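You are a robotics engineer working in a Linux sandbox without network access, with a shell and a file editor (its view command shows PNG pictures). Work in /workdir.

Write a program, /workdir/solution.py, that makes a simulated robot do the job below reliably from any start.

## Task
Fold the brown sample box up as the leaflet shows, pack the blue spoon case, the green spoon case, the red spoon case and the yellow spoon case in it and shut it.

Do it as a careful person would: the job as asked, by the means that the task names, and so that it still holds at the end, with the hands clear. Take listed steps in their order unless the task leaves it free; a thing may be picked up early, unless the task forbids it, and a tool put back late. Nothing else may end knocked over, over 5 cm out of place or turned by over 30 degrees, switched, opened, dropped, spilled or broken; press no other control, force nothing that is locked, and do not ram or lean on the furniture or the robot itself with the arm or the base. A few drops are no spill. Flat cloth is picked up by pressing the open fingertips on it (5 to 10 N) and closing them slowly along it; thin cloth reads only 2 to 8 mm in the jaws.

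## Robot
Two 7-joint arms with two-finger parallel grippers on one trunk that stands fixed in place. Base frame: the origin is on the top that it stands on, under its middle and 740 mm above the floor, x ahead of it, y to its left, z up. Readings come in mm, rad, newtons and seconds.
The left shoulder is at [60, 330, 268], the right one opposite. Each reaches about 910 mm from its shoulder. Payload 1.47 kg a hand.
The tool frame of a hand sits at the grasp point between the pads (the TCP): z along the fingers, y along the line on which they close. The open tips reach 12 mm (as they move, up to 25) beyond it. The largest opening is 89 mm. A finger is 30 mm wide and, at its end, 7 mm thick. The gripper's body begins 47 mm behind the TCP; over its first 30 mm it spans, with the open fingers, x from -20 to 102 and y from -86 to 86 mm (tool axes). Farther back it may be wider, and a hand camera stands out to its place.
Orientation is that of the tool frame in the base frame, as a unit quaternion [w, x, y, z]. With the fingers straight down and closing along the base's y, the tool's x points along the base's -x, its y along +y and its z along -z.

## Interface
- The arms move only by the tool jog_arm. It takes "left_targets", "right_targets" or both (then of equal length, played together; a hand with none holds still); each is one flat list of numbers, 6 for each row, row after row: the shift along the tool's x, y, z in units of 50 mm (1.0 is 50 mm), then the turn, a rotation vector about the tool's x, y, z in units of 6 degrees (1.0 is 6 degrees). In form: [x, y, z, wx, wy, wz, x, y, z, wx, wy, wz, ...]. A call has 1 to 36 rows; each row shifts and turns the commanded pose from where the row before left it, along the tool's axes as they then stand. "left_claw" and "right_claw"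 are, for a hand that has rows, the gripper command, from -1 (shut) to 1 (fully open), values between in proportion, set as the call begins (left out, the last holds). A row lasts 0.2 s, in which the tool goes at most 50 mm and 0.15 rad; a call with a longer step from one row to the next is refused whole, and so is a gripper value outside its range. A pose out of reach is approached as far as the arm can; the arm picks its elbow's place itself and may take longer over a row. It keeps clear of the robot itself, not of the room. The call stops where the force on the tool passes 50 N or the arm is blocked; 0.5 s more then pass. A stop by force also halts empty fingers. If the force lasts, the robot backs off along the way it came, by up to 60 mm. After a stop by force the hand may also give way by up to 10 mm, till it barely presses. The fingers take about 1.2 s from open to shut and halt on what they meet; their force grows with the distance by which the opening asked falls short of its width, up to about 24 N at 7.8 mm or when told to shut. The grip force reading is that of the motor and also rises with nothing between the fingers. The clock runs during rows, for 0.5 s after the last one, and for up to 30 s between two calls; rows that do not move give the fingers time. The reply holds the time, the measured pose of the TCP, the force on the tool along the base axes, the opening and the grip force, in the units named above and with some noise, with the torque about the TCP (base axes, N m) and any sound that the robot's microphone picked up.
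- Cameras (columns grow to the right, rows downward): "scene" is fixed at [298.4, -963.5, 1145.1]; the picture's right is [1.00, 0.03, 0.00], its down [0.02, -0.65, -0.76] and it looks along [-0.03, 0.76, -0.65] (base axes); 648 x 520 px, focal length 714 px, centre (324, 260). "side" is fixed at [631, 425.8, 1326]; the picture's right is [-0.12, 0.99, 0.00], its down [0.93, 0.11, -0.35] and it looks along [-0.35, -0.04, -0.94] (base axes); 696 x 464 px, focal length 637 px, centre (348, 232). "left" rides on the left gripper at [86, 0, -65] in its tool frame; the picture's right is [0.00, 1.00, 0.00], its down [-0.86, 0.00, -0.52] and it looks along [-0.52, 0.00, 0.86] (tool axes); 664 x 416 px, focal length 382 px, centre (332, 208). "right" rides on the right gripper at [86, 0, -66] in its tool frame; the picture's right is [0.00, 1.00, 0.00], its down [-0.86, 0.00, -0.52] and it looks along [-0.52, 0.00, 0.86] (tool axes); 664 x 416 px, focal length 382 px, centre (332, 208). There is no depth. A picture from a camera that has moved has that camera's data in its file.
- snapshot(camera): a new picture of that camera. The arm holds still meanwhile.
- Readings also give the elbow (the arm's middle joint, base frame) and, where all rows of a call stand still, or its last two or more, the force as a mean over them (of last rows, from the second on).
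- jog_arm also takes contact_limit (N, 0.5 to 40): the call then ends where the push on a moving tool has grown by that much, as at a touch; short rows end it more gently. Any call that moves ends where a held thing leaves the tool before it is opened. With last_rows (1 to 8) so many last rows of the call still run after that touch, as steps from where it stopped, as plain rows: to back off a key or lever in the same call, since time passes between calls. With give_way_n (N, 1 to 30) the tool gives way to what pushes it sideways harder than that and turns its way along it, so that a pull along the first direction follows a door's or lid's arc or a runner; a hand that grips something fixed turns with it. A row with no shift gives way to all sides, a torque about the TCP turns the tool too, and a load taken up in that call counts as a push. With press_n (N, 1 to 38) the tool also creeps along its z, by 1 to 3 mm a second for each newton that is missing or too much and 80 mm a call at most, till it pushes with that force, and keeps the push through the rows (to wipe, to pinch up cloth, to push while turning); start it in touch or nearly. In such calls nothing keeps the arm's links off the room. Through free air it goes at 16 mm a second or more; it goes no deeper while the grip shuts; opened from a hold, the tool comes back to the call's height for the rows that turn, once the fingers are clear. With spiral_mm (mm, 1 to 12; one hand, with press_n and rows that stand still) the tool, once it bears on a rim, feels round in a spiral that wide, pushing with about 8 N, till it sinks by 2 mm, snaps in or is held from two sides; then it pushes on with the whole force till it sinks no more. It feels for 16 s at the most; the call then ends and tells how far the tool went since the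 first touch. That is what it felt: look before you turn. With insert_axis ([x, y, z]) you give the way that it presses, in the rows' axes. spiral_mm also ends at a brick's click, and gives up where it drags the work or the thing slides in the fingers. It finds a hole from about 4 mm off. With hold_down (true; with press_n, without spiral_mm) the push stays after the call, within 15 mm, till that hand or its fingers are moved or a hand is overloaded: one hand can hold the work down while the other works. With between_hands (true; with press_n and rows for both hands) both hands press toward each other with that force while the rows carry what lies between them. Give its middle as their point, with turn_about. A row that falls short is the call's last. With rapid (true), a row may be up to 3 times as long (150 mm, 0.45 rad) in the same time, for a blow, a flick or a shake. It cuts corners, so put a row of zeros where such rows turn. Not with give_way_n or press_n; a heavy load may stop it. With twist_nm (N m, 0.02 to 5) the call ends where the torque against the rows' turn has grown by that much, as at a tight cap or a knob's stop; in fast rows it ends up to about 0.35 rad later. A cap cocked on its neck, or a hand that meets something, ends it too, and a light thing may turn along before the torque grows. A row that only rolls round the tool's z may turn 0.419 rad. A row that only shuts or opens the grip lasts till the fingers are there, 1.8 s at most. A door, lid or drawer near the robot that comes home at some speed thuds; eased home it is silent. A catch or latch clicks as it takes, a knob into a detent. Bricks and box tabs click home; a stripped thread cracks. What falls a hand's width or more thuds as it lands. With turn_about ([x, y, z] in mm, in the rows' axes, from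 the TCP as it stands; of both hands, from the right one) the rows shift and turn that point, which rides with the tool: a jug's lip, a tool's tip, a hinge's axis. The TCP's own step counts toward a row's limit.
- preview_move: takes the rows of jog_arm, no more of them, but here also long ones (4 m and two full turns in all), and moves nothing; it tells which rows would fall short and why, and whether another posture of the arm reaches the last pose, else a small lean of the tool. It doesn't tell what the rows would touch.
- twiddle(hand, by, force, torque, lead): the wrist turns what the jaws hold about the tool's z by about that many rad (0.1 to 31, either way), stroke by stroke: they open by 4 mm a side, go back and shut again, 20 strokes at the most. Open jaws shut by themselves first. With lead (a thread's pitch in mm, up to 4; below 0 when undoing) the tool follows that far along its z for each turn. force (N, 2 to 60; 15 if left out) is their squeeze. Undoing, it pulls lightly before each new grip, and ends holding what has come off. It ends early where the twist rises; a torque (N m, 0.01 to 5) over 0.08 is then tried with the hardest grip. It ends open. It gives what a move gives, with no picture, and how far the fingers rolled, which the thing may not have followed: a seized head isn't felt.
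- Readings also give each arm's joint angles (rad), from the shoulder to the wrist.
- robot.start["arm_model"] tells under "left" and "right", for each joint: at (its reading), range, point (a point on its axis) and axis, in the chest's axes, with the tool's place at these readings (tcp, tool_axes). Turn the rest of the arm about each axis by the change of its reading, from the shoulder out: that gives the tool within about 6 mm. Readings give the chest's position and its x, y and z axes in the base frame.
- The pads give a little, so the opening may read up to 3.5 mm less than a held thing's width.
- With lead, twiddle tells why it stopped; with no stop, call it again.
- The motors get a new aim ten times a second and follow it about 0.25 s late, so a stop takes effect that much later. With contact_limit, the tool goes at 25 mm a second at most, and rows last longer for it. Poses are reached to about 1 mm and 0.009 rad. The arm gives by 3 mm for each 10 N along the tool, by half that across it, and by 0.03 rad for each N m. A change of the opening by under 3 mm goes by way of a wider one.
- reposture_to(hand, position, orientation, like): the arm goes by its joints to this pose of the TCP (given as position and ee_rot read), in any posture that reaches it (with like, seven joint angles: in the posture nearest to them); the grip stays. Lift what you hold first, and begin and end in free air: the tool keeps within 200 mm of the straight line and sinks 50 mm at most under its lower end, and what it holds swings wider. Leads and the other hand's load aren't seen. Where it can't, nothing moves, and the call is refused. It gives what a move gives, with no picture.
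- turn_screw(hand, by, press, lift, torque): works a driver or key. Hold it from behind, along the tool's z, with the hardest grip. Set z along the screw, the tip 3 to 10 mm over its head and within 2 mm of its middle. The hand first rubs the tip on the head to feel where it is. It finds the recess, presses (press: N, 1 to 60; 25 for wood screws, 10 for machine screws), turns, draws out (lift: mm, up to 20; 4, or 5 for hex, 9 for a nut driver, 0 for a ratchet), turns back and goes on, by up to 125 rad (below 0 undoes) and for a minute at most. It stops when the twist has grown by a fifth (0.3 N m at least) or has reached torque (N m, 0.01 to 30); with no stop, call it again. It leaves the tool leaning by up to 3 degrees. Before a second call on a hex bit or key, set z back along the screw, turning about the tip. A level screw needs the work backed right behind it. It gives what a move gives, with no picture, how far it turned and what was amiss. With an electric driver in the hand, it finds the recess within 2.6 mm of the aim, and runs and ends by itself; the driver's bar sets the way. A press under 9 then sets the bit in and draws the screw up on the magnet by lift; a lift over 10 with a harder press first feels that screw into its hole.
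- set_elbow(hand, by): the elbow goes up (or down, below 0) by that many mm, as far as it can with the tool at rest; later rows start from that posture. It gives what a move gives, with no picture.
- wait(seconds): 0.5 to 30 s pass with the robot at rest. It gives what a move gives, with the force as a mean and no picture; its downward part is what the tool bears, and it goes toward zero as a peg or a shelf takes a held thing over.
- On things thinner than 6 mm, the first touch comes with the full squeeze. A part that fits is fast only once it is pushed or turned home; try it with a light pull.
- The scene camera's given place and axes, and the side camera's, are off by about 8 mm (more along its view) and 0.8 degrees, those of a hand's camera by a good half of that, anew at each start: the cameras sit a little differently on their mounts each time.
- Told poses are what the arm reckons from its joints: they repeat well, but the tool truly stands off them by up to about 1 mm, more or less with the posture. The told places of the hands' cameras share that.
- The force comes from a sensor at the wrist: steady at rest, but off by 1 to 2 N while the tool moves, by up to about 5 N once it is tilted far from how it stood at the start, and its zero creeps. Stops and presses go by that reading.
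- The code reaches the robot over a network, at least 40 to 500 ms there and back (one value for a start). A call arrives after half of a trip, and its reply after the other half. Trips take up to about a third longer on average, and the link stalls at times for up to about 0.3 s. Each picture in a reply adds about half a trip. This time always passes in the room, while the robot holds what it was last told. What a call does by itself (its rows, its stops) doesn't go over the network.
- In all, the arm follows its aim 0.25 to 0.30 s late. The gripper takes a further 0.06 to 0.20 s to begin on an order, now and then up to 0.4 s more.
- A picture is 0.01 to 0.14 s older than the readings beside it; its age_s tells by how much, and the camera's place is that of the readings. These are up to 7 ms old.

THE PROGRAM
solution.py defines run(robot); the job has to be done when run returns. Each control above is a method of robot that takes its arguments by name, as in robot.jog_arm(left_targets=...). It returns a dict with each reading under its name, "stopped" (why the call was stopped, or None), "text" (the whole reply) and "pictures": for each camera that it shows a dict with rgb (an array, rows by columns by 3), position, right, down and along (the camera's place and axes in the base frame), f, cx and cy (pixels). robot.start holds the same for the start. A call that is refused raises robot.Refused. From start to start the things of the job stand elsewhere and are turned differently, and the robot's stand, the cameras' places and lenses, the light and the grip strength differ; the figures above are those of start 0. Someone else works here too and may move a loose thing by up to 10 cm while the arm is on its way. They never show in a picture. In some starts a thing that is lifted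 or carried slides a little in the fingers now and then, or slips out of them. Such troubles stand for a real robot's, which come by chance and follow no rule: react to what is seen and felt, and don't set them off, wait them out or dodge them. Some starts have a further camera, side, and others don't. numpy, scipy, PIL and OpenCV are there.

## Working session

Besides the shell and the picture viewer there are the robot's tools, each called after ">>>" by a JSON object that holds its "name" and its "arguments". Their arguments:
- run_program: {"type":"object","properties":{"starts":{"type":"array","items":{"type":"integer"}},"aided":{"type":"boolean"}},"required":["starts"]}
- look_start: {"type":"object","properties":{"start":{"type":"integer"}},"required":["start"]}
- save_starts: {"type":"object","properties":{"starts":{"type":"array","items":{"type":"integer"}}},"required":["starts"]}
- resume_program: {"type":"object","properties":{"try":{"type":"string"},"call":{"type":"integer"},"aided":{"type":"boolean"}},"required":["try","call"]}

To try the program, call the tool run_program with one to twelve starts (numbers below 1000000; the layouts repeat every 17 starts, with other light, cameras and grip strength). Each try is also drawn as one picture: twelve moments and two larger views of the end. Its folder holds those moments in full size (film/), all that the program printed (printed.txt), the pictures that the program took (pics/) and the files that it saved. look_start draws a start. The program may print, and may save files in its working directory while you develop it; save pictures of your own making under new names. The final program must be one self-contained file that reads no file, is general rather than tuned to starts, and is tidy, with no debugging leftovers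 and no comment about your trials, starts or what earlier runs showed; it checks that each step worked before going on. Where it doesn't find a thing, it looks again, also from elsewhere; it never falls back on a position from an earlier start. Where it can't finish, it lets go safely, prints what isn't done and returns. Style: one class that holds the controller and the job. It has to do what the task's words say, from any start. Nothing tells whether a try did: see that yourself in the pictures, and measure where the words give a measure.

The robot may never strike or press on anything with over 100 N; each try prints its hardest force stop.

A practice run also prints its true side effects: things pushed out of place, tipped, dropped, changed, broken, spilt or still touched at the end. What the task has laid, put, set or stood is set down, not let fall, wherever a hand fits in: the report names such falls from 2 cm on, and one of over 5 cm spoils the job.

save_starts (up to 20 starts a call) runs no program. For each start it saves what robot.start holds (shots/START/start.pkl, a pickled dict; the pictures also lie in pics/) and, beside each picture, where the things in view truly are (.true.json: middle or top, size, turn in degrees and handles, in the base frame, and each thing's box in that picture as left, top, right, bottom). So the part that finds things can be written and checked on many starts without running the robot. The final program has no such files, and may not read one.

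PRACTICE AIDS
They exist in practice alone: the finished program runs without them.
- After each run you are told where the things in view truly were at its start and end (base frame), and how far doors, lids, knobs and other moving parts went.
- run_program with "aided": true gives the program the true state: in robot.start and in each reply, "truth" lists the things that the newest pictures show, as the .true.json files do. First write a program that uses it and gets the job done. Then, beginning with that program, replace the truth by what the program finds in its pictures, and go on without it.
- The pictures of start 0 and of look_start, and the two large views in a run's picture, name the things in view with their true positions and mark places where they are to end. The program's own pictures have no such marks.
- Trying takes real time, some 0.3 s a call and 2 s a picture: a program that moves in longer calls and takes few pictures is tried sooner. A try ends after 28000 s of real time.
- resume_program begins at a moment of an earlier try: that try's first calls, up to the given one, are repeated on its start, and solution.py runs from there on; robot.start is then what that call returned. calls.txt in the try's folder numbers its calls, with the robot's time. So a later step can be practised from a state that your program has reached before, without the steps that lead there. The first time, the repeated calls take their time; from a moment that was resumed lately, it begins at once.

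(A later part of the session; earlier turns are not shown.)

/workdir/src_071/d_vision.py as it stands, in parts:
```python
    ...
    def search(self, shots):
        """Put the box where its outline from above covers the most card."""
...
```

View /workdir/runs/071_start22/film.png

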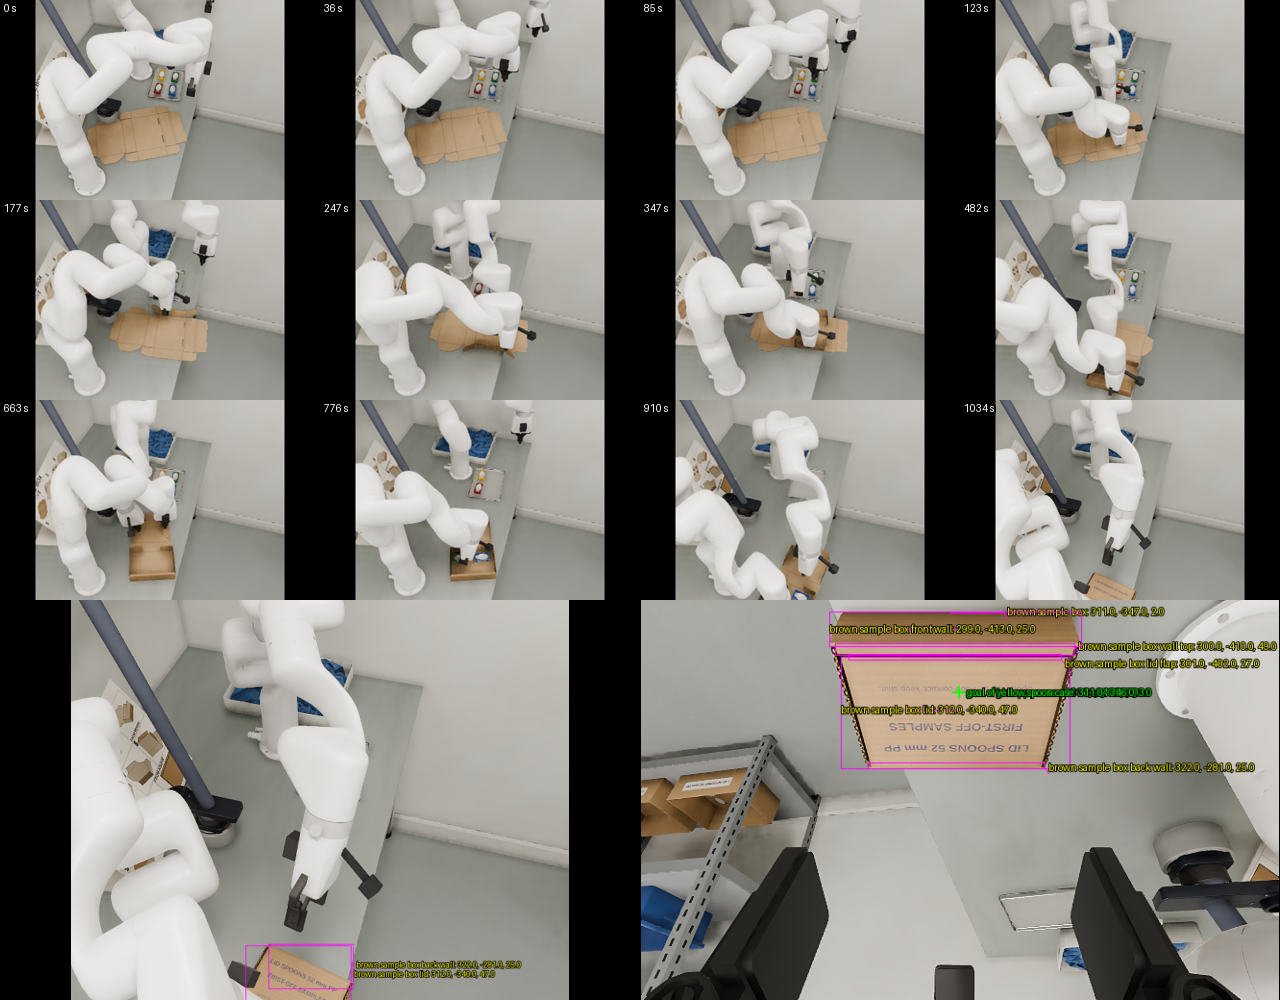

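```bash
cd /workdir; cat > dev/catch.py <<'E'
import re,sys,glob,numpy as np
from collections import defaultdict
R=defaultdict(list)
OUT={'left side':(1,-1,138.5),'right side':(1,1,138.5),'left wing':(1,-1,126),'right wing':(1,1,126),'flap':(0,-1,274),'front wall':(0,1,165.5)}
for f in glob.glob('runs/07[01]_*/log.txt'):
    step=last=None; first=False
    for l in open(f):
        if l.startswith('== STEP'): step=l[8:l.index(' call')]; first=' try 0' in l; last=None
        elif l.startswith('  TRU'): e=np.array(re.search(r'ERR \[(.*?)\]',l)[1].split(),float)
        elif 'catch_edge ' in l and 'descend' not in l: last=re.search(r'[LR] \[(.*?)\] F\[(.*?)\]',l)
        elif re.search(r'/prise ',l) and last and first:
            p,F=(np.array(x.split(),float) for x in last.groups()); k,s,d=OUT[step]
            R[step.split()[-1]].append((s*p[k]-d,s*(p[k]+e[k])-d,s*F[k])); first=False
for k,v in R.items(): v=np.array(v); print(k,len(v),'raw %.1f+-%.1f  true %.1f+-%.1f (%.1f..%.1f) F %.1f (%.1f..)'%(v[:,0].mean(),v[:,0].std(),v[:,1].mean(),v[:,1].std(),v[:,1].min(),v[:,1].max(),v[:,2].mean(),v[:,2].min()))
E
python dev/catch.py; grep -n "RW=\|prise\|catch" runs/071_start29/log.txt | sed -n '/^[0-9]*:53[0-9]/p;/^[0-9]*:54[0-4]/p' | sed -E 's/  */ /g; s/ [lr] F\[[^]]*\]//g; s/[a-z_]+\///g' | cut -c1-100
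```

```text
side 33 raw 5.0+-1.6  true 4.8+-1.4 (1.1..6.3) F 11.2 (10.5..)
wall 17 raw 4.5+-1.5  true 4.6+-1.6 (0.2..5.9) F 11.2 (9.9..)
wing 20 raw 3.0+-2.3  true 2.3+-1.9 (-0.2..5.7) F 10.9 (10.1..)
flap 10 raw 5.7+-0.6  true 6.7+-0.5 (5.8..7.5) F 11.3 (10.6..)
668:530 962s jog descend L [-184.9 138.4 69.8] F[-0.1 -0.2 0.2] g0.0 
669:531 964s jog descend L [-184.5 138.1 28.8] F[-0.2 -0.1 0.3] g0.0 
670:532 966s jog catch_edge L [-184.5 138.1 24.4] F[0.5 0.4 1.8] g0.0 
671:533 969s jog catch_edge L [-184.6 131.5 24.5] F[0. 1. 2.9] g0.0 
672:534 970s jog catch_edge L [-184.7 128.6 24.3] F[0.5 2.4 3.8] g0.0 
673:535 972s jog catch_edge L [-184.6 126.4 24.1] F[0.4 2.9 4.2] g0.0 
674:536 974s jog catch_edge L [-184.5 125.4 24.2] F[-1.8 11. 5.5] g0.0 
675:537 976s jog catch_edge L [-184.5 125.2 24.2] F[-1.8 11.8 5.9] g0.0 
676:538 977s jog catch_edge L [-184.3 124.8 24.2] F[-1.9 13.6 6.8] g0.0 
677:539 978s jog prise L [-182.9 123.5 26.2] F[ 0.1 9.8 -0.8] g0.0 
678:540 980s jog prise L [-182. 121.9 33.1] F[-0.6 10.6 -1.4] g0.0 
679:541 982s jog prise L [-182.3 116.6 42.5] F[ 0.9 14.1 3. ] g0.0 
680:542 984s jog prise L [-182.4 108.7 51.9] F[ 2.6 12.8 8.1] g0.0 
681:543 985s jog prise L [-184.2 114.8 61.5] F[-0.3 0. -0.2] g0.0 
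682:544 986s jog prise L [-184.6 140. 68.9] F[-0.3 -0.2 -0.2] g0.0 
```

```bash
cd /workdir; ls; wc -l src/*.py; cat src/a_head.py src/b_util.py src/b_init.py
```

```text
build.sh
dev
lg.sh
lw.sh
mk.py
montage.py
pic.py
pics
runs
shots
solution.py
src
src_066
src_071
start0
survey.pkl
sv
v
   86 src/a_head.py
   20 src/b_init.py
  196 src/b_util.py
  271 src/c_motion.py
  394 src/d_vision.py
  257 src/e_plan.py
  342 src/f_ops.py
  159 src/g_job.py
    4 src/h_run.py
 1729 total
"""Fold the sample box, pack the four spoon cases and shut the lid.

Lengths are in mm and angles in degrees.  A pose is (TCP, tool axes).  The box frame has its origin
under the middle of the box's floor, u toward the front wall, v to the left of u and z up; a place
is (x, y, angle) of that frame on the table.
"""
import itertools
import re
from collections import Counter
from contextlib import suppress
from types import SimpleNamespace

import cv2
import numpy as np
from scipy import ndimage, sparse
from scipy.optimize import least_squares
from scipy.sparse.csgraph import connected_components, dijkstra
from scipy.spatial import ConvexHull, cKDTree
from scipy.spatial.transform import Rotation

HANDS = ('left', 'right')
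OTHER = {'left': 'right', 'right': 'left'}
U, V, UP = np.eye(3)

# The arm: each link's end in that link's axes, and the joints that turn the other way on the left.
UPPER_ARM, FOREARM, WRIST = np.array([[52.5, 0, 293], [-77.5, 0, 342.5], [-76, 0, 247]])
MIRROR = {'left': np.array([-1, 1, -1, 1, -1, 1, -1]), 'right': np.ones(7)}
FOOT_RADIUS, SHOULDER_RADIUS, ELBOW_ROOM = 64.0, 140.0, 200.0
# The hand as balls in the tool frame: x, y, z, radius, and the share of the opening added to y.
HAND = np.array([[0, s * y, z, r, s * k] for y, z, r, k in
                 ((3, 11, 13, .5), (5, -10, 16, .5), (22, -40, 23, .42), (13, -78, 38, 0), (13, -112, 38, 0))
                 for s in (1, -1)]
                + [[-40, 0, -102, 25, 0], [52, 0, -108, 20, 0], [92, 0, -82, 27, 0],
                   [0, 0, -158, 43, 0], [0, 0, -203, 45, 0], [0, 0, -247, 48, 0]], float)
LINK_BALLS, WRIST_BALLS = 6, 14
RADII = np.r_[HAND[:, 3], 58, 58, 58, 60, 66, 62]
CAMERA_PLACE = np.array([86.0, 0.0, -65.0])
CAMERA_AXES = np.array([[0, -.855, -.519], [1, 0, 0], [0, -.519, .855]])
STEREO_STEPS = CAMERA_AXES.T[:2] * [[45], [-45]]
FULL_GAP = 88.8
HOVER, LOOKOUT = 125.0, 270.0
STRIDES = (30, 15, 7)

# The map of the room: its lowest corner, its number of cells and their size.
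MAP_CORNER, MAP_SHAPE, CELL = np.array([-400.0, -1000.0, 0.0]), (130, 200, 45), 10.0
AREA = np.array([(x, y, 0) for x in range(0, 601, 50) for y in range(-650, 651, 50)], float)

# The blank: panel -> (the panel it hangs on, a point of its crease, the way out from there, outline).
CARD = 3.0
PANELS = {
    'floor': (None, (0, 0), U, [(-66.5, -91.5), (66.5, -91.5), (66.5, 91.5), (-66.5, 91.5)]),
    'front wall': ('floor', (66.5, 0), U, [(66.5, -91.5), (113.5, -91.5), (113.5, 91.5), (66.5, 91.5)]),
    'wall top': ('front wall', (113.5, 0), U, [(113.5, -89), (119.5, -89), (119.5, 89), (113.5, 89)]),
    'inner wall': ('wall top', (119.5, 0), U, [(119.5, -89), (165.5, -87), (165.5, 87), (119.5, 89)]),
    'back wall': ('floor', (-66.5, 0), -U, [(-66.5, -91.5), (-113.5, -91.5), (-113.5, 91.5), (-66.5, 91.5)]),
    'lid': ('back wall', (-113.5, 0), -U, [(-113.5, -87), (-236, -87), (-236, 87), (-113.5, 87)]),
    'flap': ('lid', (-236, 0), -U, [(-236, -82), (-274, -70), (-274, 70), (-236, 82)]),
}
SIDES = {'left': -1, 'right': 1}
for side_name, sign in SIDES.items():
    for part, (parent, crease, out, corners) in {
        'side': ('floor', (0, 91.5), V, [(-63.5, 91.5), (63.5, 91.5), (63.5, 138.5), (-63.5, 138.5)]),
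        'front ear': (side_name + ' side', (63.5, 115), U,
                      [(63.5, 93.5), (123.5, 93.5), (123.5, 127), (103.5, 137), (63.5, 137)]),
        'back ear': (side_name + ' side', (-63.5, 115), -U,
                     [(-63.5, 93.5), (-117.5, 93.5), (-117.5, 127), (-97.5, 137), (-63.5, 137)]),
        'wing': ('lid', (-185, 87), V, [(-119, 87), (-125, 101), (-139, 114.5), (-160, 126), (-214, 126), (-229, 87)]),
        'tab': ('inner wall', (165.5, 51), U, [(165.5, 33), (168.5, 33), (168.5, 69), (165.5, 69)]),
    }.items():
        PANELS[side_name + ' ' + part] = (parent, np.multiply(crease, (1, sign)), out * (1, sign, 1),
                                          np.multiply(corners, (1, sign)))
LID_PIVOT, BACK_HEIGHT, LID_LENGTH = np.array([-66.5, 0, CARD / 2]), 47.0, 122.5
PINCH = np.array([63.5, 0, 26])
SETTING = 36  # rows for which a fold is held so that it springs back less
CREASED = ['left side', 'right side', 'flap', 'left wing', 'right wing']
ROLLED = dict.fromkeys(['front wall', 'wall top', 'inner wall', 'left side', 'right side',
                        'left front ear', 'right front ear'], 90.0)
SHUT = dict.fromkeys(['back wall', 'lid', 'flap', 'left wing', 'right wing', 'left back ear', 'right back ear'], 90.0)

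# The cases: their size, the corners of their dark outline, the range of hue and the saturation of each, and their
# places in the box.
CASE_LENGTH, CASE_WIDTH = 62.0, 36.0
CASE_CORNERS = np.array(list(itertools.product((-29, 29), (-16, 16), (5, 20))), float)
HUES = {'blue': (195, 245, .6), 'green': (95, 175, .42), 'red': (-20, 14, .6), 'yellow': (38, 65, .65)}
SLOTS = np.array([(u, v, 0) for u in (-29, 23) for v in (-42, 42)], float)
GRASP_PLAY, GRASP_HEIGHT, DRAG_GAP = 16.0, 8.0, 70.0


class Trouble(Exception):
    """A move or a step did not go as it should."""


class NoWay(Trouble):
    """An arm cannot get to where it is wanted."""


class NoPlace(Trouble):
    """The box cannot be brought to where a step can be done."""


def sin(angle):
    return np.sin(np.radians(angle))


def cos(angle):
    return np.cos(np.radians(angle))


def wrap(angle, period=360.0):
    return (angle + period / 2) % period - period / 2


def norm(vector):
    return np.linalg.norm(vector, axis=-1)


def unit(vector):
    return vector / np.maximum(norm(vector), 1e-9)[..., None]


def dot(a, b):
    return (a * b).sum(-1)


def bearing(vector):
    return np.degrees(np.arctan2(vector[..., 1], vector[..., 0]))


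def heading(angle):
    return np.stack([cos(angle), sin(angle), np.zeros_like(angle, float)], -1)


def yaw(angle):
    first = heading(angle)
    return np.stack([first, np.cross(UP, first), first * 0 + UP], -1)


def grid(*values):
    return np.stack(np.meshgrid(*values, indexing='ij'), -1).astype(float)


def axes(fingers, camera):
    """Tool axes from the way the fingers point and the side that the camera is on."""
    z = unit(fingers)
    x = unit(camera - z * dot(camera, z))
    return np.column_stack([x, np.cross(z, x), z])


def leaning(toward, angle):
    """The way the fingers point when the hand's body leans toward a level direction."""
    return -toward * sin(angle) - UP * cos(angle)


def tip_pose(point, fingers, camera, gap=0.0):
    """The pose that puts the middle between the fingertips at a point."""
    turn = axes(fingers, camera)
    reach = np.sqrt(55.0 ** 2 - (gap / 2 - 9.6) ** 2) - 29.85
    return np.asarray(point, float) - turn[:, 2] * reach, turn


def moved(pose, by):
    return pose[0] + by, pose[1]


def level(pose, height):
    return moved(pose, UP * (height - pose[0][2]))


def above(pose, height):
    return level(pose, max(height, pose[0][2]))


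def stack(poses):
    return np.array([pose[0] for pose in poses]), np.array([pose[1] for pose in poses])


def subdivided(poses, step):
    """A way through poses in steps that a row can take."""
    way = poses[:1]
    for (point, turn), (goal, goal_turn) in zip(poses, poses[1:]):
        twist = Rotation.from_matrix(turn.T @ goal_turn).as_rotvec()
        count = max(1, int(np.ceil(max(norm(goal - point) / step, norm(twist) / .12) - 1e-6)))
        way += [(point + (goal - point) * share, turn @ Rotation.from_rotvec(twist * share).as_matrix())
                for share in np.arange(1, count + 1) / count]
    return way


def rows(way):
    """The flat list of rows that leads from each of these poses to the next."""
    points, turns = stack(way)
    back = turns[:-1].transpose(0, 2, 1)
    shifts = (back @ np.diff(points, axis=0)[..., None])[..., 0]
    twists = Rotation.from_matrix(back @ turns[1:]).as_rotvec(degrees=True)
    return np.c_[shifts / 50, twists / 6].round(7).ravel().tolist()


def spread(place, points):
    """Points of the box frame in the base frame, for one place or for a stack of them."""
    place = np.asarray(place, float)
    return points @ np.swapaxes(yaw(place[..., 2]), -1, -2) + (place * (1, 1, 0))[..., None, :]


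def placed(place, pose):
    """A pose of the box frame in the base frame."""
    return spread(place, pose[0][None])[0], yaw(place[2]) @ pose[1]


def rim(corners, spacing):
    """Points along the edges of a polygon."""
    return np.concatenate([np.linspace(a, b, int(norm(b - a) / spacing) + 1, endpoint=False)
                           for a, b in zip(corners, np.roll(corners, -1, 0))])


def panels(folds):
    """The corners of each panel, its outer face first, at these angles of the creases."""
    frames, shape = {None: (np.eye(3), np.zeros(3))}, {}
    for name, (parent, crease, out, corners) in PANELS.items():
        turn, shift = frames[parent]
        angle, pivot = folds.get(name, 0.0), np.array([*crease, CARD / 2])
        if angle:
            bend = Rotation.from_rotvec(np.cross(out, UP) * angle, degrees=True).as_matrix()
            turn, shift = turn @ bend, shift + turn @ (pivot - bend @ pivot)
        frames[name] = turn, shift
        shape[name] = np.array([(u, v, z) for z in (0, CARD) for u, v in corners]) @ turn.T + shift
    return shape


def edges(folds, names=PANELS, spacing=20.0):
    """Points along the edges of these panels."""
    shape = panels(folds)
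    return np.concatenate([rim(shape[name][:len(shape[name]) // 2], spacing) for name in names])


def family(name):
    """A panel and all that hang on it."""
    return [name] * (name in PANELS) + [kin for child in PANELS if PANELS[child][0] == name for kin in family(child)]


def outcomes(name):
    """The angles at which the creases may stand after a try at a step, the intended ones first."""
    if name in CREASED:
        return [{**dict.fromkeys(family(name), -33.0 * (angle > 40)), name: angle}
                for angle in (72 if name == 'flap' else 90 if 'wing' in name else 80, 0, 12, 30, 50)]
    if 'ear' in name:
        return [{name: angle} for angle in (80 if 'front' in name else 90, -33, 0, 30)]
    if name == 'front wall':
        return [ROLLED] + [dict(zip(ROLLED, (*angles, 77, 77, 80, 80)))
                           for angles in ((0, 0, 0), (3, 3, 8), (3, 20, 20), (25, 20, 0), (25, 40, 20), (45, 60, 40))]
    raised = [{'back wall': back, 'lid': lid} for back in (40, 0, 12, 26, 55, 70) for lid in (0, 15, 30, 45, 60)]
    shut = [{**SHUT, 'lid': angle} for angle in (90, 80, 70, 55)]
    return {'back wall': raised, 'lid': shut + raised}.get(name, [{}])


def stance(work, hold=(), gaps=(0, 0), hands=HANDS, **details):
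    """A way to do a step: key poses of the working and the holding hand, their openings, and who may work."""
    return SimpleNamespace(work=work, hold=hold, gaps=gaps, hands=hands, **details)


def holding(point, away, camera):
    """The pose of shut fingertips on flat card, with the hand leaning away from the work."""
    return tip_pose(point + CARD * UP, leaning(away, 15), camera)


def upright(origin, out, camera):
    """A function that gives the pose of shut, upright fingertips by distance out from a point and height."""
    return lambda distance, height: tip_pose(origin + out * distance + UP * height, -UP, camera)


def lid_end(back, lid):
    """Where the lid's far crease is at these angles of the back wall and the lid."""
    return LID_PIVOT + BACK_HEIGHT * rising(back) + LID_LENGTH * rising(back + lid)


def rising(angle):
    """The direction of a panel behind the floor that has risen by an angle."""
    return UP * sin(angle) - U * cos(angle)


def pushing(point, lean, camera, under=0.0, gap=0.0):
    """The pose in which the front finger, leaning back, has a point on its face this far from its tip."""
    fingers, face = leaning(-U, lean), rising(180 - lean)
    return tip_pose(point + fingers * under - face * (gap / 2 + min(12, 6.5 + under / 4)), fingers, camera, gap)


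class Job:
    """The controller of both arms, and the job that it does with them."""

    def __init__(self, robot):
        start = robot.start
        self.robot, self.last = robot, start
        self.shoulder = {hand: np.add(start['chest position'], start['arm_model'][hand]['point'][1]) for hand in HANDS}
        self.aim = {hand: self.pose(hand) for hand in HANDS}
        self.zero = {hand: np.zeros(3) for hand in HANDS}
        self.load = {hand: 0.0 for hand in HANDS}
        self.mounts = np.zeros((2, 6))
        self.tints = {hand: np.ones(3, np.float32) for hand in HANDS}
        self.place, self.folds, self.cases, self.packed, self.vacant = None, {}, {}, [], []
        self.done, self.tries, self.barred, self.calibrated, self.clicks = set(), Counter(), [], False, 0
        self.table, self.daring = np.zeros((0, 3)), 0
        self.inside = np.array([picture['position'] for picture in start['pictures'].values()], float)
        arms = [self.discs(self.balls_now(hand)[0], RADII + 45) for hand in HANDS]
        self.chart(np.zeros((0, 3)), np.concatenate([*arms, self.discs(list(self.shoulder.values()), ELBOW_ROOM)]))
```

```bash
cd /workdir; cat src/e_plan.py
```

```text
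    # ------------------------------------------------------------------ the ways to do each step

    def steps(self):
        """What is still to do, in its order: a name, a function for its stances and one that does it.

        A step that keeps failing waits till the end of its stage.
        """
        stages = [(['left side', 'right side'], self.crease_stances, self.crease),
                  ([name for name in PANELS if 'ear' in name], self.ear_stances, self.tuck_ear),
                  (['front wall'], self.front_stances, self.roll_front),
                  (['left wing', 'right wing', 'flap'], self.crease_stances, self.crease),
                  (HUES, self.case_stances, self.pack),
                  (['back wall'], self.back_stances, self.raise_back),
                  (['lid'], self.lid_stances, self.shut_lid)]
        return [(name, stances, act) for names, stances, act in stages
                for name in sorted(names, key=lambda name: self.tries[name] // 3) if name not in self.done]

    def crease_stances(self, name):
        _, crease, out, corners = PANELS[name]
        along, length = np.cross(UP, out), ((corners - np.array(crease)) @ out[:2]).max()
        ways = []
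        for shift in (0,) if 'wing' in name else (0, -32, 32):
            origin = np.r_[crease, 0] + along * shift
            for camera, other in itertools.product((along, -along), repeat=2):
                at = upright(origin, out, camera)
                hold = holding(origin - out * (114 if name == 'flap' else 140), -out, other)
                ways.append(stance([at(length + 14, 0), at(-28, 8)], [hold], at=at, out=out, length=length))
        return ways

    def ear_stances(self, name):
        _, crease, out, _ = PANELS[name]
        side = V * np.sign(crease[1])
        sweep = []
        for angle in np.linspace(-50, 165, 18):
            face = out * sin(angle) + side * cos(angle)
            sweep.append(out * 63.5 + side * 91.5 + UP * 16 + 36 * (out * cos(angle) - side * sin(angle))
                         + face * (1.5 + 15 * abs(face[0]) + 12 * abs(face[1])))
        ways, back = [], unit(-out - side)
        for camera in (out, -out):
            path = [tip_pose(point, -UP, camera) for point in sweep]
            holds = [holding(U * shift - side * 50, -side, other) for shift in (0, -25, 25) for other in (U, -U)]
            holds += [holding(-35 * out - 45 * side, away, other * np.cross(UP, away))
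                      for away in (back, -out)[:1 + (camera is out)] for other in (1, -1)]
            ways += [stance(path[::5] + path[-1:], [hold], path=path) for hold in holds]
        return ways

    def front_stances(self, name):
        ways = []
        for side in (V, -V):
            edge, at = upright(113.5 * U + 15 * side, U, side), upright(30 * side, U, side)
            ways.append(stance([edge(66, 0), at(167, 110), at(56, 8)], [holding(-25 * U - 48 * side, -U, -side)],
                               gaps=(40, 0), edge=edge, at=at))
        return ways

    def grasps(self, colour, width=CASE_WIDTH):
        """For each hand, the most upright ways to take a case across: the poses in which it is taken and set down."""
        found, least = [], {}
        for lean, tilt, turn, hand in itertools.product((0, 15, -15, 28, -28, 40, -40), (0, 8, -8), (0, 180), HANDS):
            frame = self.cases[colour] + UP * (turn + 90 * (width == CASE_LENGTH))
            tips = (-8 * sin(lean), 0, GRASP_HEIGHT + 15 * abs(sin(lean)))
            held, taken = (tip_pose(tips, leaning(U, lean) + V * sin(a), U, width) for a in (0, tilt))
            pose, slant = placed(frame, taken), abs(lean) + abs(tilt)
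            if self.can_grasp(hand, pose, width) and slant <= least.setdefault(hand, slant):
                found.append(SimpleNamespace(hand=hand, width=width, case=self.cases[colour], pose=pose, held=held))
        return found

    def can_grasp(self, hand, pose, width):
        poses = stack([pose, self.approach(pose), above(pose, HOVER)])
        return self.room(hand, *poses, width + GRASP_PLAY, LINK_BALLS).min() > 0

    @staticmethod
    def approach(grasp):
        return above(moved(grasp, -90 * grasp[1][:, 2]), HOVER)

    def case_stances(self, name):
        ways = []
        space = norm((SLOTS[:, None] - np.reshape(self.packed, (-1, 3))) * (1, .7, 0)).min(1, initial=48)
        for grasp in self.grasps(name):
            for slot, turn in itertools.product(SLOTS[space == space.max()], (90, -90)):
                pose = placed(slot + UP * turn, moved(grasp.held, -UP))
                if pose[1][1, 2] * slot[1] > -5:
                    ways.append(stance([pose], gaps=(44, 0), hands=[grasp.hand], grasp=grasp, slot=slot))
        return ways

    def back_stances(self, name):
        ways, flap = [], np.clip(self.folds.get('flap', 70), 60, 80)
        for camera, other in itertools.product((V, -V), repeat=2):
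            pinch = [tip_pose(LID_PIVOT + 169.5 * rising(angle) + 14 * rising(flap + .9 * angle),
                              leaning(U, flap + .9 * angle - 90), camera) for angle in range(0, 46, 5)]
            push = [pushing(LID_PIVOT + (169 - angle / 12) * rising(angle), 30 - max(0, angle - 50) / 2, camera, 25)
                    for angle in [12, *range(20, 96, 5)]]
            ears = [tip_pose((u, v, 22), -UP, camera) for v in (40, -40) for u in (-102, -70, -102)]
            ways.append(stance([pinch[0], pinch[-1], moved(push[0], -32 * U), push[8], push[-1], ears[1], ears[4]],
                               [tip_pose(PINCH, -UP, other)], gaps=(24, 24), ears=ears, pinch=pinch, push=push))
        return ways

    def lid_stances(self, name):
        def stop(u, z):
            pose = tip_pose((u, 0, z), leaning(U, 22), U, 80)
            return moved(pose, 15 * pose[1][:, 0])

        ways = []
        for camera in (V, -V):
            def press(lid, u=3.5, camera=camera):
                pose = tip_pose((u, 0, 48.5 + ((u + 66.5) * cos(lid) + 1.5) / sin(lid)), leaning(-U, 30), camera, 84)
                return moved(pose, -42 * rising(150))

            push = []
            for angle in np.linspace(16, 68, 14):
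                share = np.clip((2 * angle - 60) / 50, 0, 1)
                low = pushing(lid_end(angle, angle), 30, camera, 27, 84)
                high = pushing(lid_end(angle, angle) - 36.5 * rising(2 * angle) + 1.5 * rising(2 * angle - 90), 30, camera, 0, 84)
                push.append(moved(low, share * (high[0] - low[0])))
            ways.append(stance([moved(push[0], -20 * U), push[7], press(90)], [stop(81, 33.5), stop(92, 98), stop(53, 68)],
                               gaps=(84, 80), push=push, press=press, stop=stop))
        return ways

    # ------------------------------------------------------------------ where a step can be done

    def arm_at(self, hand, poses, gap, places):
        """For each place of the box: the least margin of an arm that comes down and passes these poses, and its balls."""
        poses = [above(poses[0], HOVER), *poses]
        points, turns = stack(poses)
        points = spread(places, points)
        turns = (yaw(places[:, 2])[:, None] @ turns).reshape(-1, 3, 3)
        links, joints, margin = self.posture(hand, points.reshape(-1, 3), turns, np.tile(np.arange(len(poses)) > 1, len(places)))
        balls = self.balls(hand, links, gap)
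        margin = np.minimum(margin, self.clearance(hand, balls)).reshape(points.shape[:2])
        margin = np.where(points[..., 2] < 32, np.minimum(margin, self.support(points) - 10), margin).min(1)
        joints = joints.reshape(*points.shape[:2], 7)
        margin[np.any((abs(joints - joints[:, :1])[..., 6] > 3) & (joints[..., 5] > .3), axis=1)] = -99
        return margin + self.daring, balls.reshape(*points.shape[:2], *balls.shape[1:])

    def leeway(self, name, ways, places, enough=25):
        """The margin of each way and hand for a step at each place of the box, till one has enough; and those options."""
        options = [(way, hand) for way in ways for hand in way.hands]
        margins = np.full((len(options) + 1, len(places)), -99.0)
        limit = np.minimum(self.support(places) - 60, 40)
        if family(name):
            points = spread(places, edges(self.folds, family(name)))
            limit = np.min([limit, self.off_robot(points).min(1), self.off_things(points).min(1) - 2 + self.daring], axis=0)
        for row, (way, hand) in zip(margins, options):
            left = np.flatnonzero((limit > 0) & (margins.max(0) < enough))
            if len(left):
                margin, mine = self.arm_at(hand, way.work, way.gaps[0], places[left])
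                keep = margin > 0
                left, margin, mine = left[keep], np.minimum(margin, limit[left])[keep], mine[keep]
            if len(left) and way.hold:
                held, theirs = self.arm_at(OTHER[hand], way.hold, way.gaps[1], places[left])
                margin = np.minimum(margin, held)
                for k in np.flatnonzero(margin > 0):
                    apart = self.apart(mine[k], theirs[k], hands=False)
                    margin[k] = min(margin[k], apart[:2, 0].min(), apart[:, 1:].min())
            if len(left):
                row[left] = margin
        return margins, options

    def is_barred(self, places):
        """Which places are near one where the step in hand has failed."""
        offs = places[:, None] - np.reshape(self.barred, (-1, 3))
        return np.any(np.hypot(norm(offs[..., :2]), 2 * wrap(offs[..., 2])) < 55, axis=1)

    def off_robot(self, points):
        """How far points, and what lies under them, stay from the arms' feet and from the pole."""
        pole = norm(points[..., :2] - np.clip(points[..., :1], -25, 35) * (points[..., 2:] > 52) * (1, 0)) - 50
        return np.minimum(self.off_feet(points * (1, 1, 0)), pole)

    def off_things(self, points):
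        cells = np.moveaxis((points - MAP_CORNER)[..., :2] / CELL, -1, 0)
        return ndimage.map_coordinates(self.ground, cells, order=1, mode='nearest')

    # ------------------------------------------------------------------ moving the box

    def handles(self):
        """Poses in which a hand can move the box: a pinch of a standing wall or, while there is none, a press."""
        if 'front wall' in self.done:
            return [tip_pose(PINCH + V * shift, -UP, camera) for camera in (V, -V) for shift in (-32, 32)]
        poses = []
        for name in [name for name in CREASED if name in self.done][:2]:
            _, crease, out, _ = PANELS[name]
            point, along = np.r_[crease, 18] + 24 * cos(self.folds[name]) * out, np.cross(UP, out)
            poses += [tip_pose(point + along * shift, -UP, camera) for camera in (along, -along)
                      for shift in ((0,) if 'wing' in name else (-32, 32))]
        return poses or [tip_pose((u, v, CARD), -UP, camera, DRAG_GAP) for camera in (U, -U, V, -V)
                         for u, v in ((0, 0), (-165, 0), (25, 55), (25, -55))]

    def way_out(self, places, shape, failed):
        """The costs and the predecessors of ways from the box's place; layer 0 is for a box that is let go."""
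        here = np.argmin(norm(places - self.place))
        outline = np.r_[edges(self.folds, spacing=30), [0 * U, -175 * U]]
        points = spread(places, outline)
        gaps = np.array([self.off_things(points).min(1) - 12 + self.daring, self.support(points).min(1) / 2 + 50,
                         self.off_robot(points[:, outline[:, 2] > 15]).min(1, initial=99) - 8])
        allowed = np.all(gaps > np.minimum(gaps[:, [here]] - 3, 0), axis=0)
        toll = 1 + np.maximum(20 - gaps, 0).sum(0) / 6 + np.maximum(-self.off_robot(points).min(1), 0) / 25
        grips = list(itertools.product(HANDS, self.handles()))
        margins = np.full((len(grips) + 1, len(places)), -99.0)
        for row, (hand, pose) in zip(margins[1:], grips):
            row[allowed] = self.arm_at(hand, [pose], 24 if self.done else DRAG_GAP, places[allowed])[0]
        margins[:, here] += 6  # the box is here already, so no error of getting here has to be allowed for
        margins[failed, here] = -99
        layers, nodes = margins > 2, np.arange(margins.size).reshape(margins.shape)
        links = [(*pair, 200 + 30 * np.maximum(10 - margin[layer], 0)) for layer, margin, own in zip(layers, margins, nodes)
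                 for pair in itertools.permutations((nodes[0][layer], own[layer]))]
        cells = np.arange(len(places)).reshape(shape)
        for step in set(itertools.product((-1, 0, 1), repeat=3)) - {(0, 0, 0)}:
            onward = np.roll(cells, step, (0, 1, 2)).ravel()
            length = norm((places[onward] - places)[:, :2])
            layer, start = np.nonzero(layers[1:] & layers[1:, onward] & (length < 50) & (shape[2] > abs(step[2])))
            cost = np.hypot(length[start], 30 * step[2]) * np.maximum(toll[start], toll[onward[start]])
            links.append((nodes[layer + 1, start], nodes[layer + 1, onward[start]], cost))
        first, second, cost = map(np.concatenate, zip(*links))
        graph = sparse.csr_matrix((cost, (first, second)), (layers.size, layers.size))
        costs, before = dijkstra(graph, indices=here, return_predecessors=True)
        return costs[:len(places)] + 60 * toll, before, grips

    def opening(self, steps):
        """The steps with that crease in front to which the flat blank is brought most easily, a side if it can be."""
        def cost(step):
            name, stances, _ = step
            extra = 300 * ('side' not in name) + 500 * (self.tries[name] // 3)
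            with suppress(Trouble):
                near = self.leeway(name, stances(name), self.place[None])[0].max() > 0
                return extra + (0 if near else self.plan_move([step]).cost)
            return 1e6 + extra

        first = min((step for step in steps if step[0] in CREASED), key=cost)
        return sorted(steps, key=lambda step: step is not first)

    def plan_move(self, steps, failed=()):
        """A way to where most of the next steps can be done: its cost, and its first grip and leg."""
        x, y, angle = self.place
        turns = np.arange(0, 360 if self.done else 1, 10)  # a press cannot turn the flat blank
        places = grid(np.arange(x % 25 - 50, 600, 25), np.arange(y % 25 - 675, 675, 25), angle + turns)
        shape, places = places.shape[:3], places.reshape(-1, 3)
        costs, before, grips = self.way_out(places, shape, list(failed))
        goals = np.flatnonzero(np.isfinite(costs) & (before[:len(places)] >= 0) & ~self.is_barred(places))
        least = np.full(len(places), 25.0)
        for number, (name, stances, _) in enumerate(steps if self.done else steps[:1]):
            margin = self.leeway(name, stances(name), places[goals])[0].max(0)
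            needed = 8 if number or not (margin > 1).any() else min(8, margin.max() - 1)
            if not (margin > needed).any():
                if not number:
                    raise NoPlace('there is no place for the box where the %s can be reached' % name)
                break
            least[goals] = np.minimum(least[goals], margin)
            goals = goals[margin > needed]
        way = [goals[np.argmin(costs[goals] - (40 if self.done else 10) * least[goals])]]
        while before[way[0]] >= 0:
            way.insert(0, before[way[0]])
        layer = way[1] // len(places)
        leg = places[[node % len(places) for node in itertools.takewhile(lambda n: n // len(places) == layer, way[1:])]]
        leg[:, 2] = np.unwrap(leg[:, 2], period=360)
        leg[1:-1] = (leg[:-2] + 2 * leg[1:-1] + leg[2:]) / 4
        hand, pose = grips[layer - 1]
        return SimpleNamespace(cost=costs[way[-1]], layer=layer, hand=hand, pose=pose, leg=leg)
```

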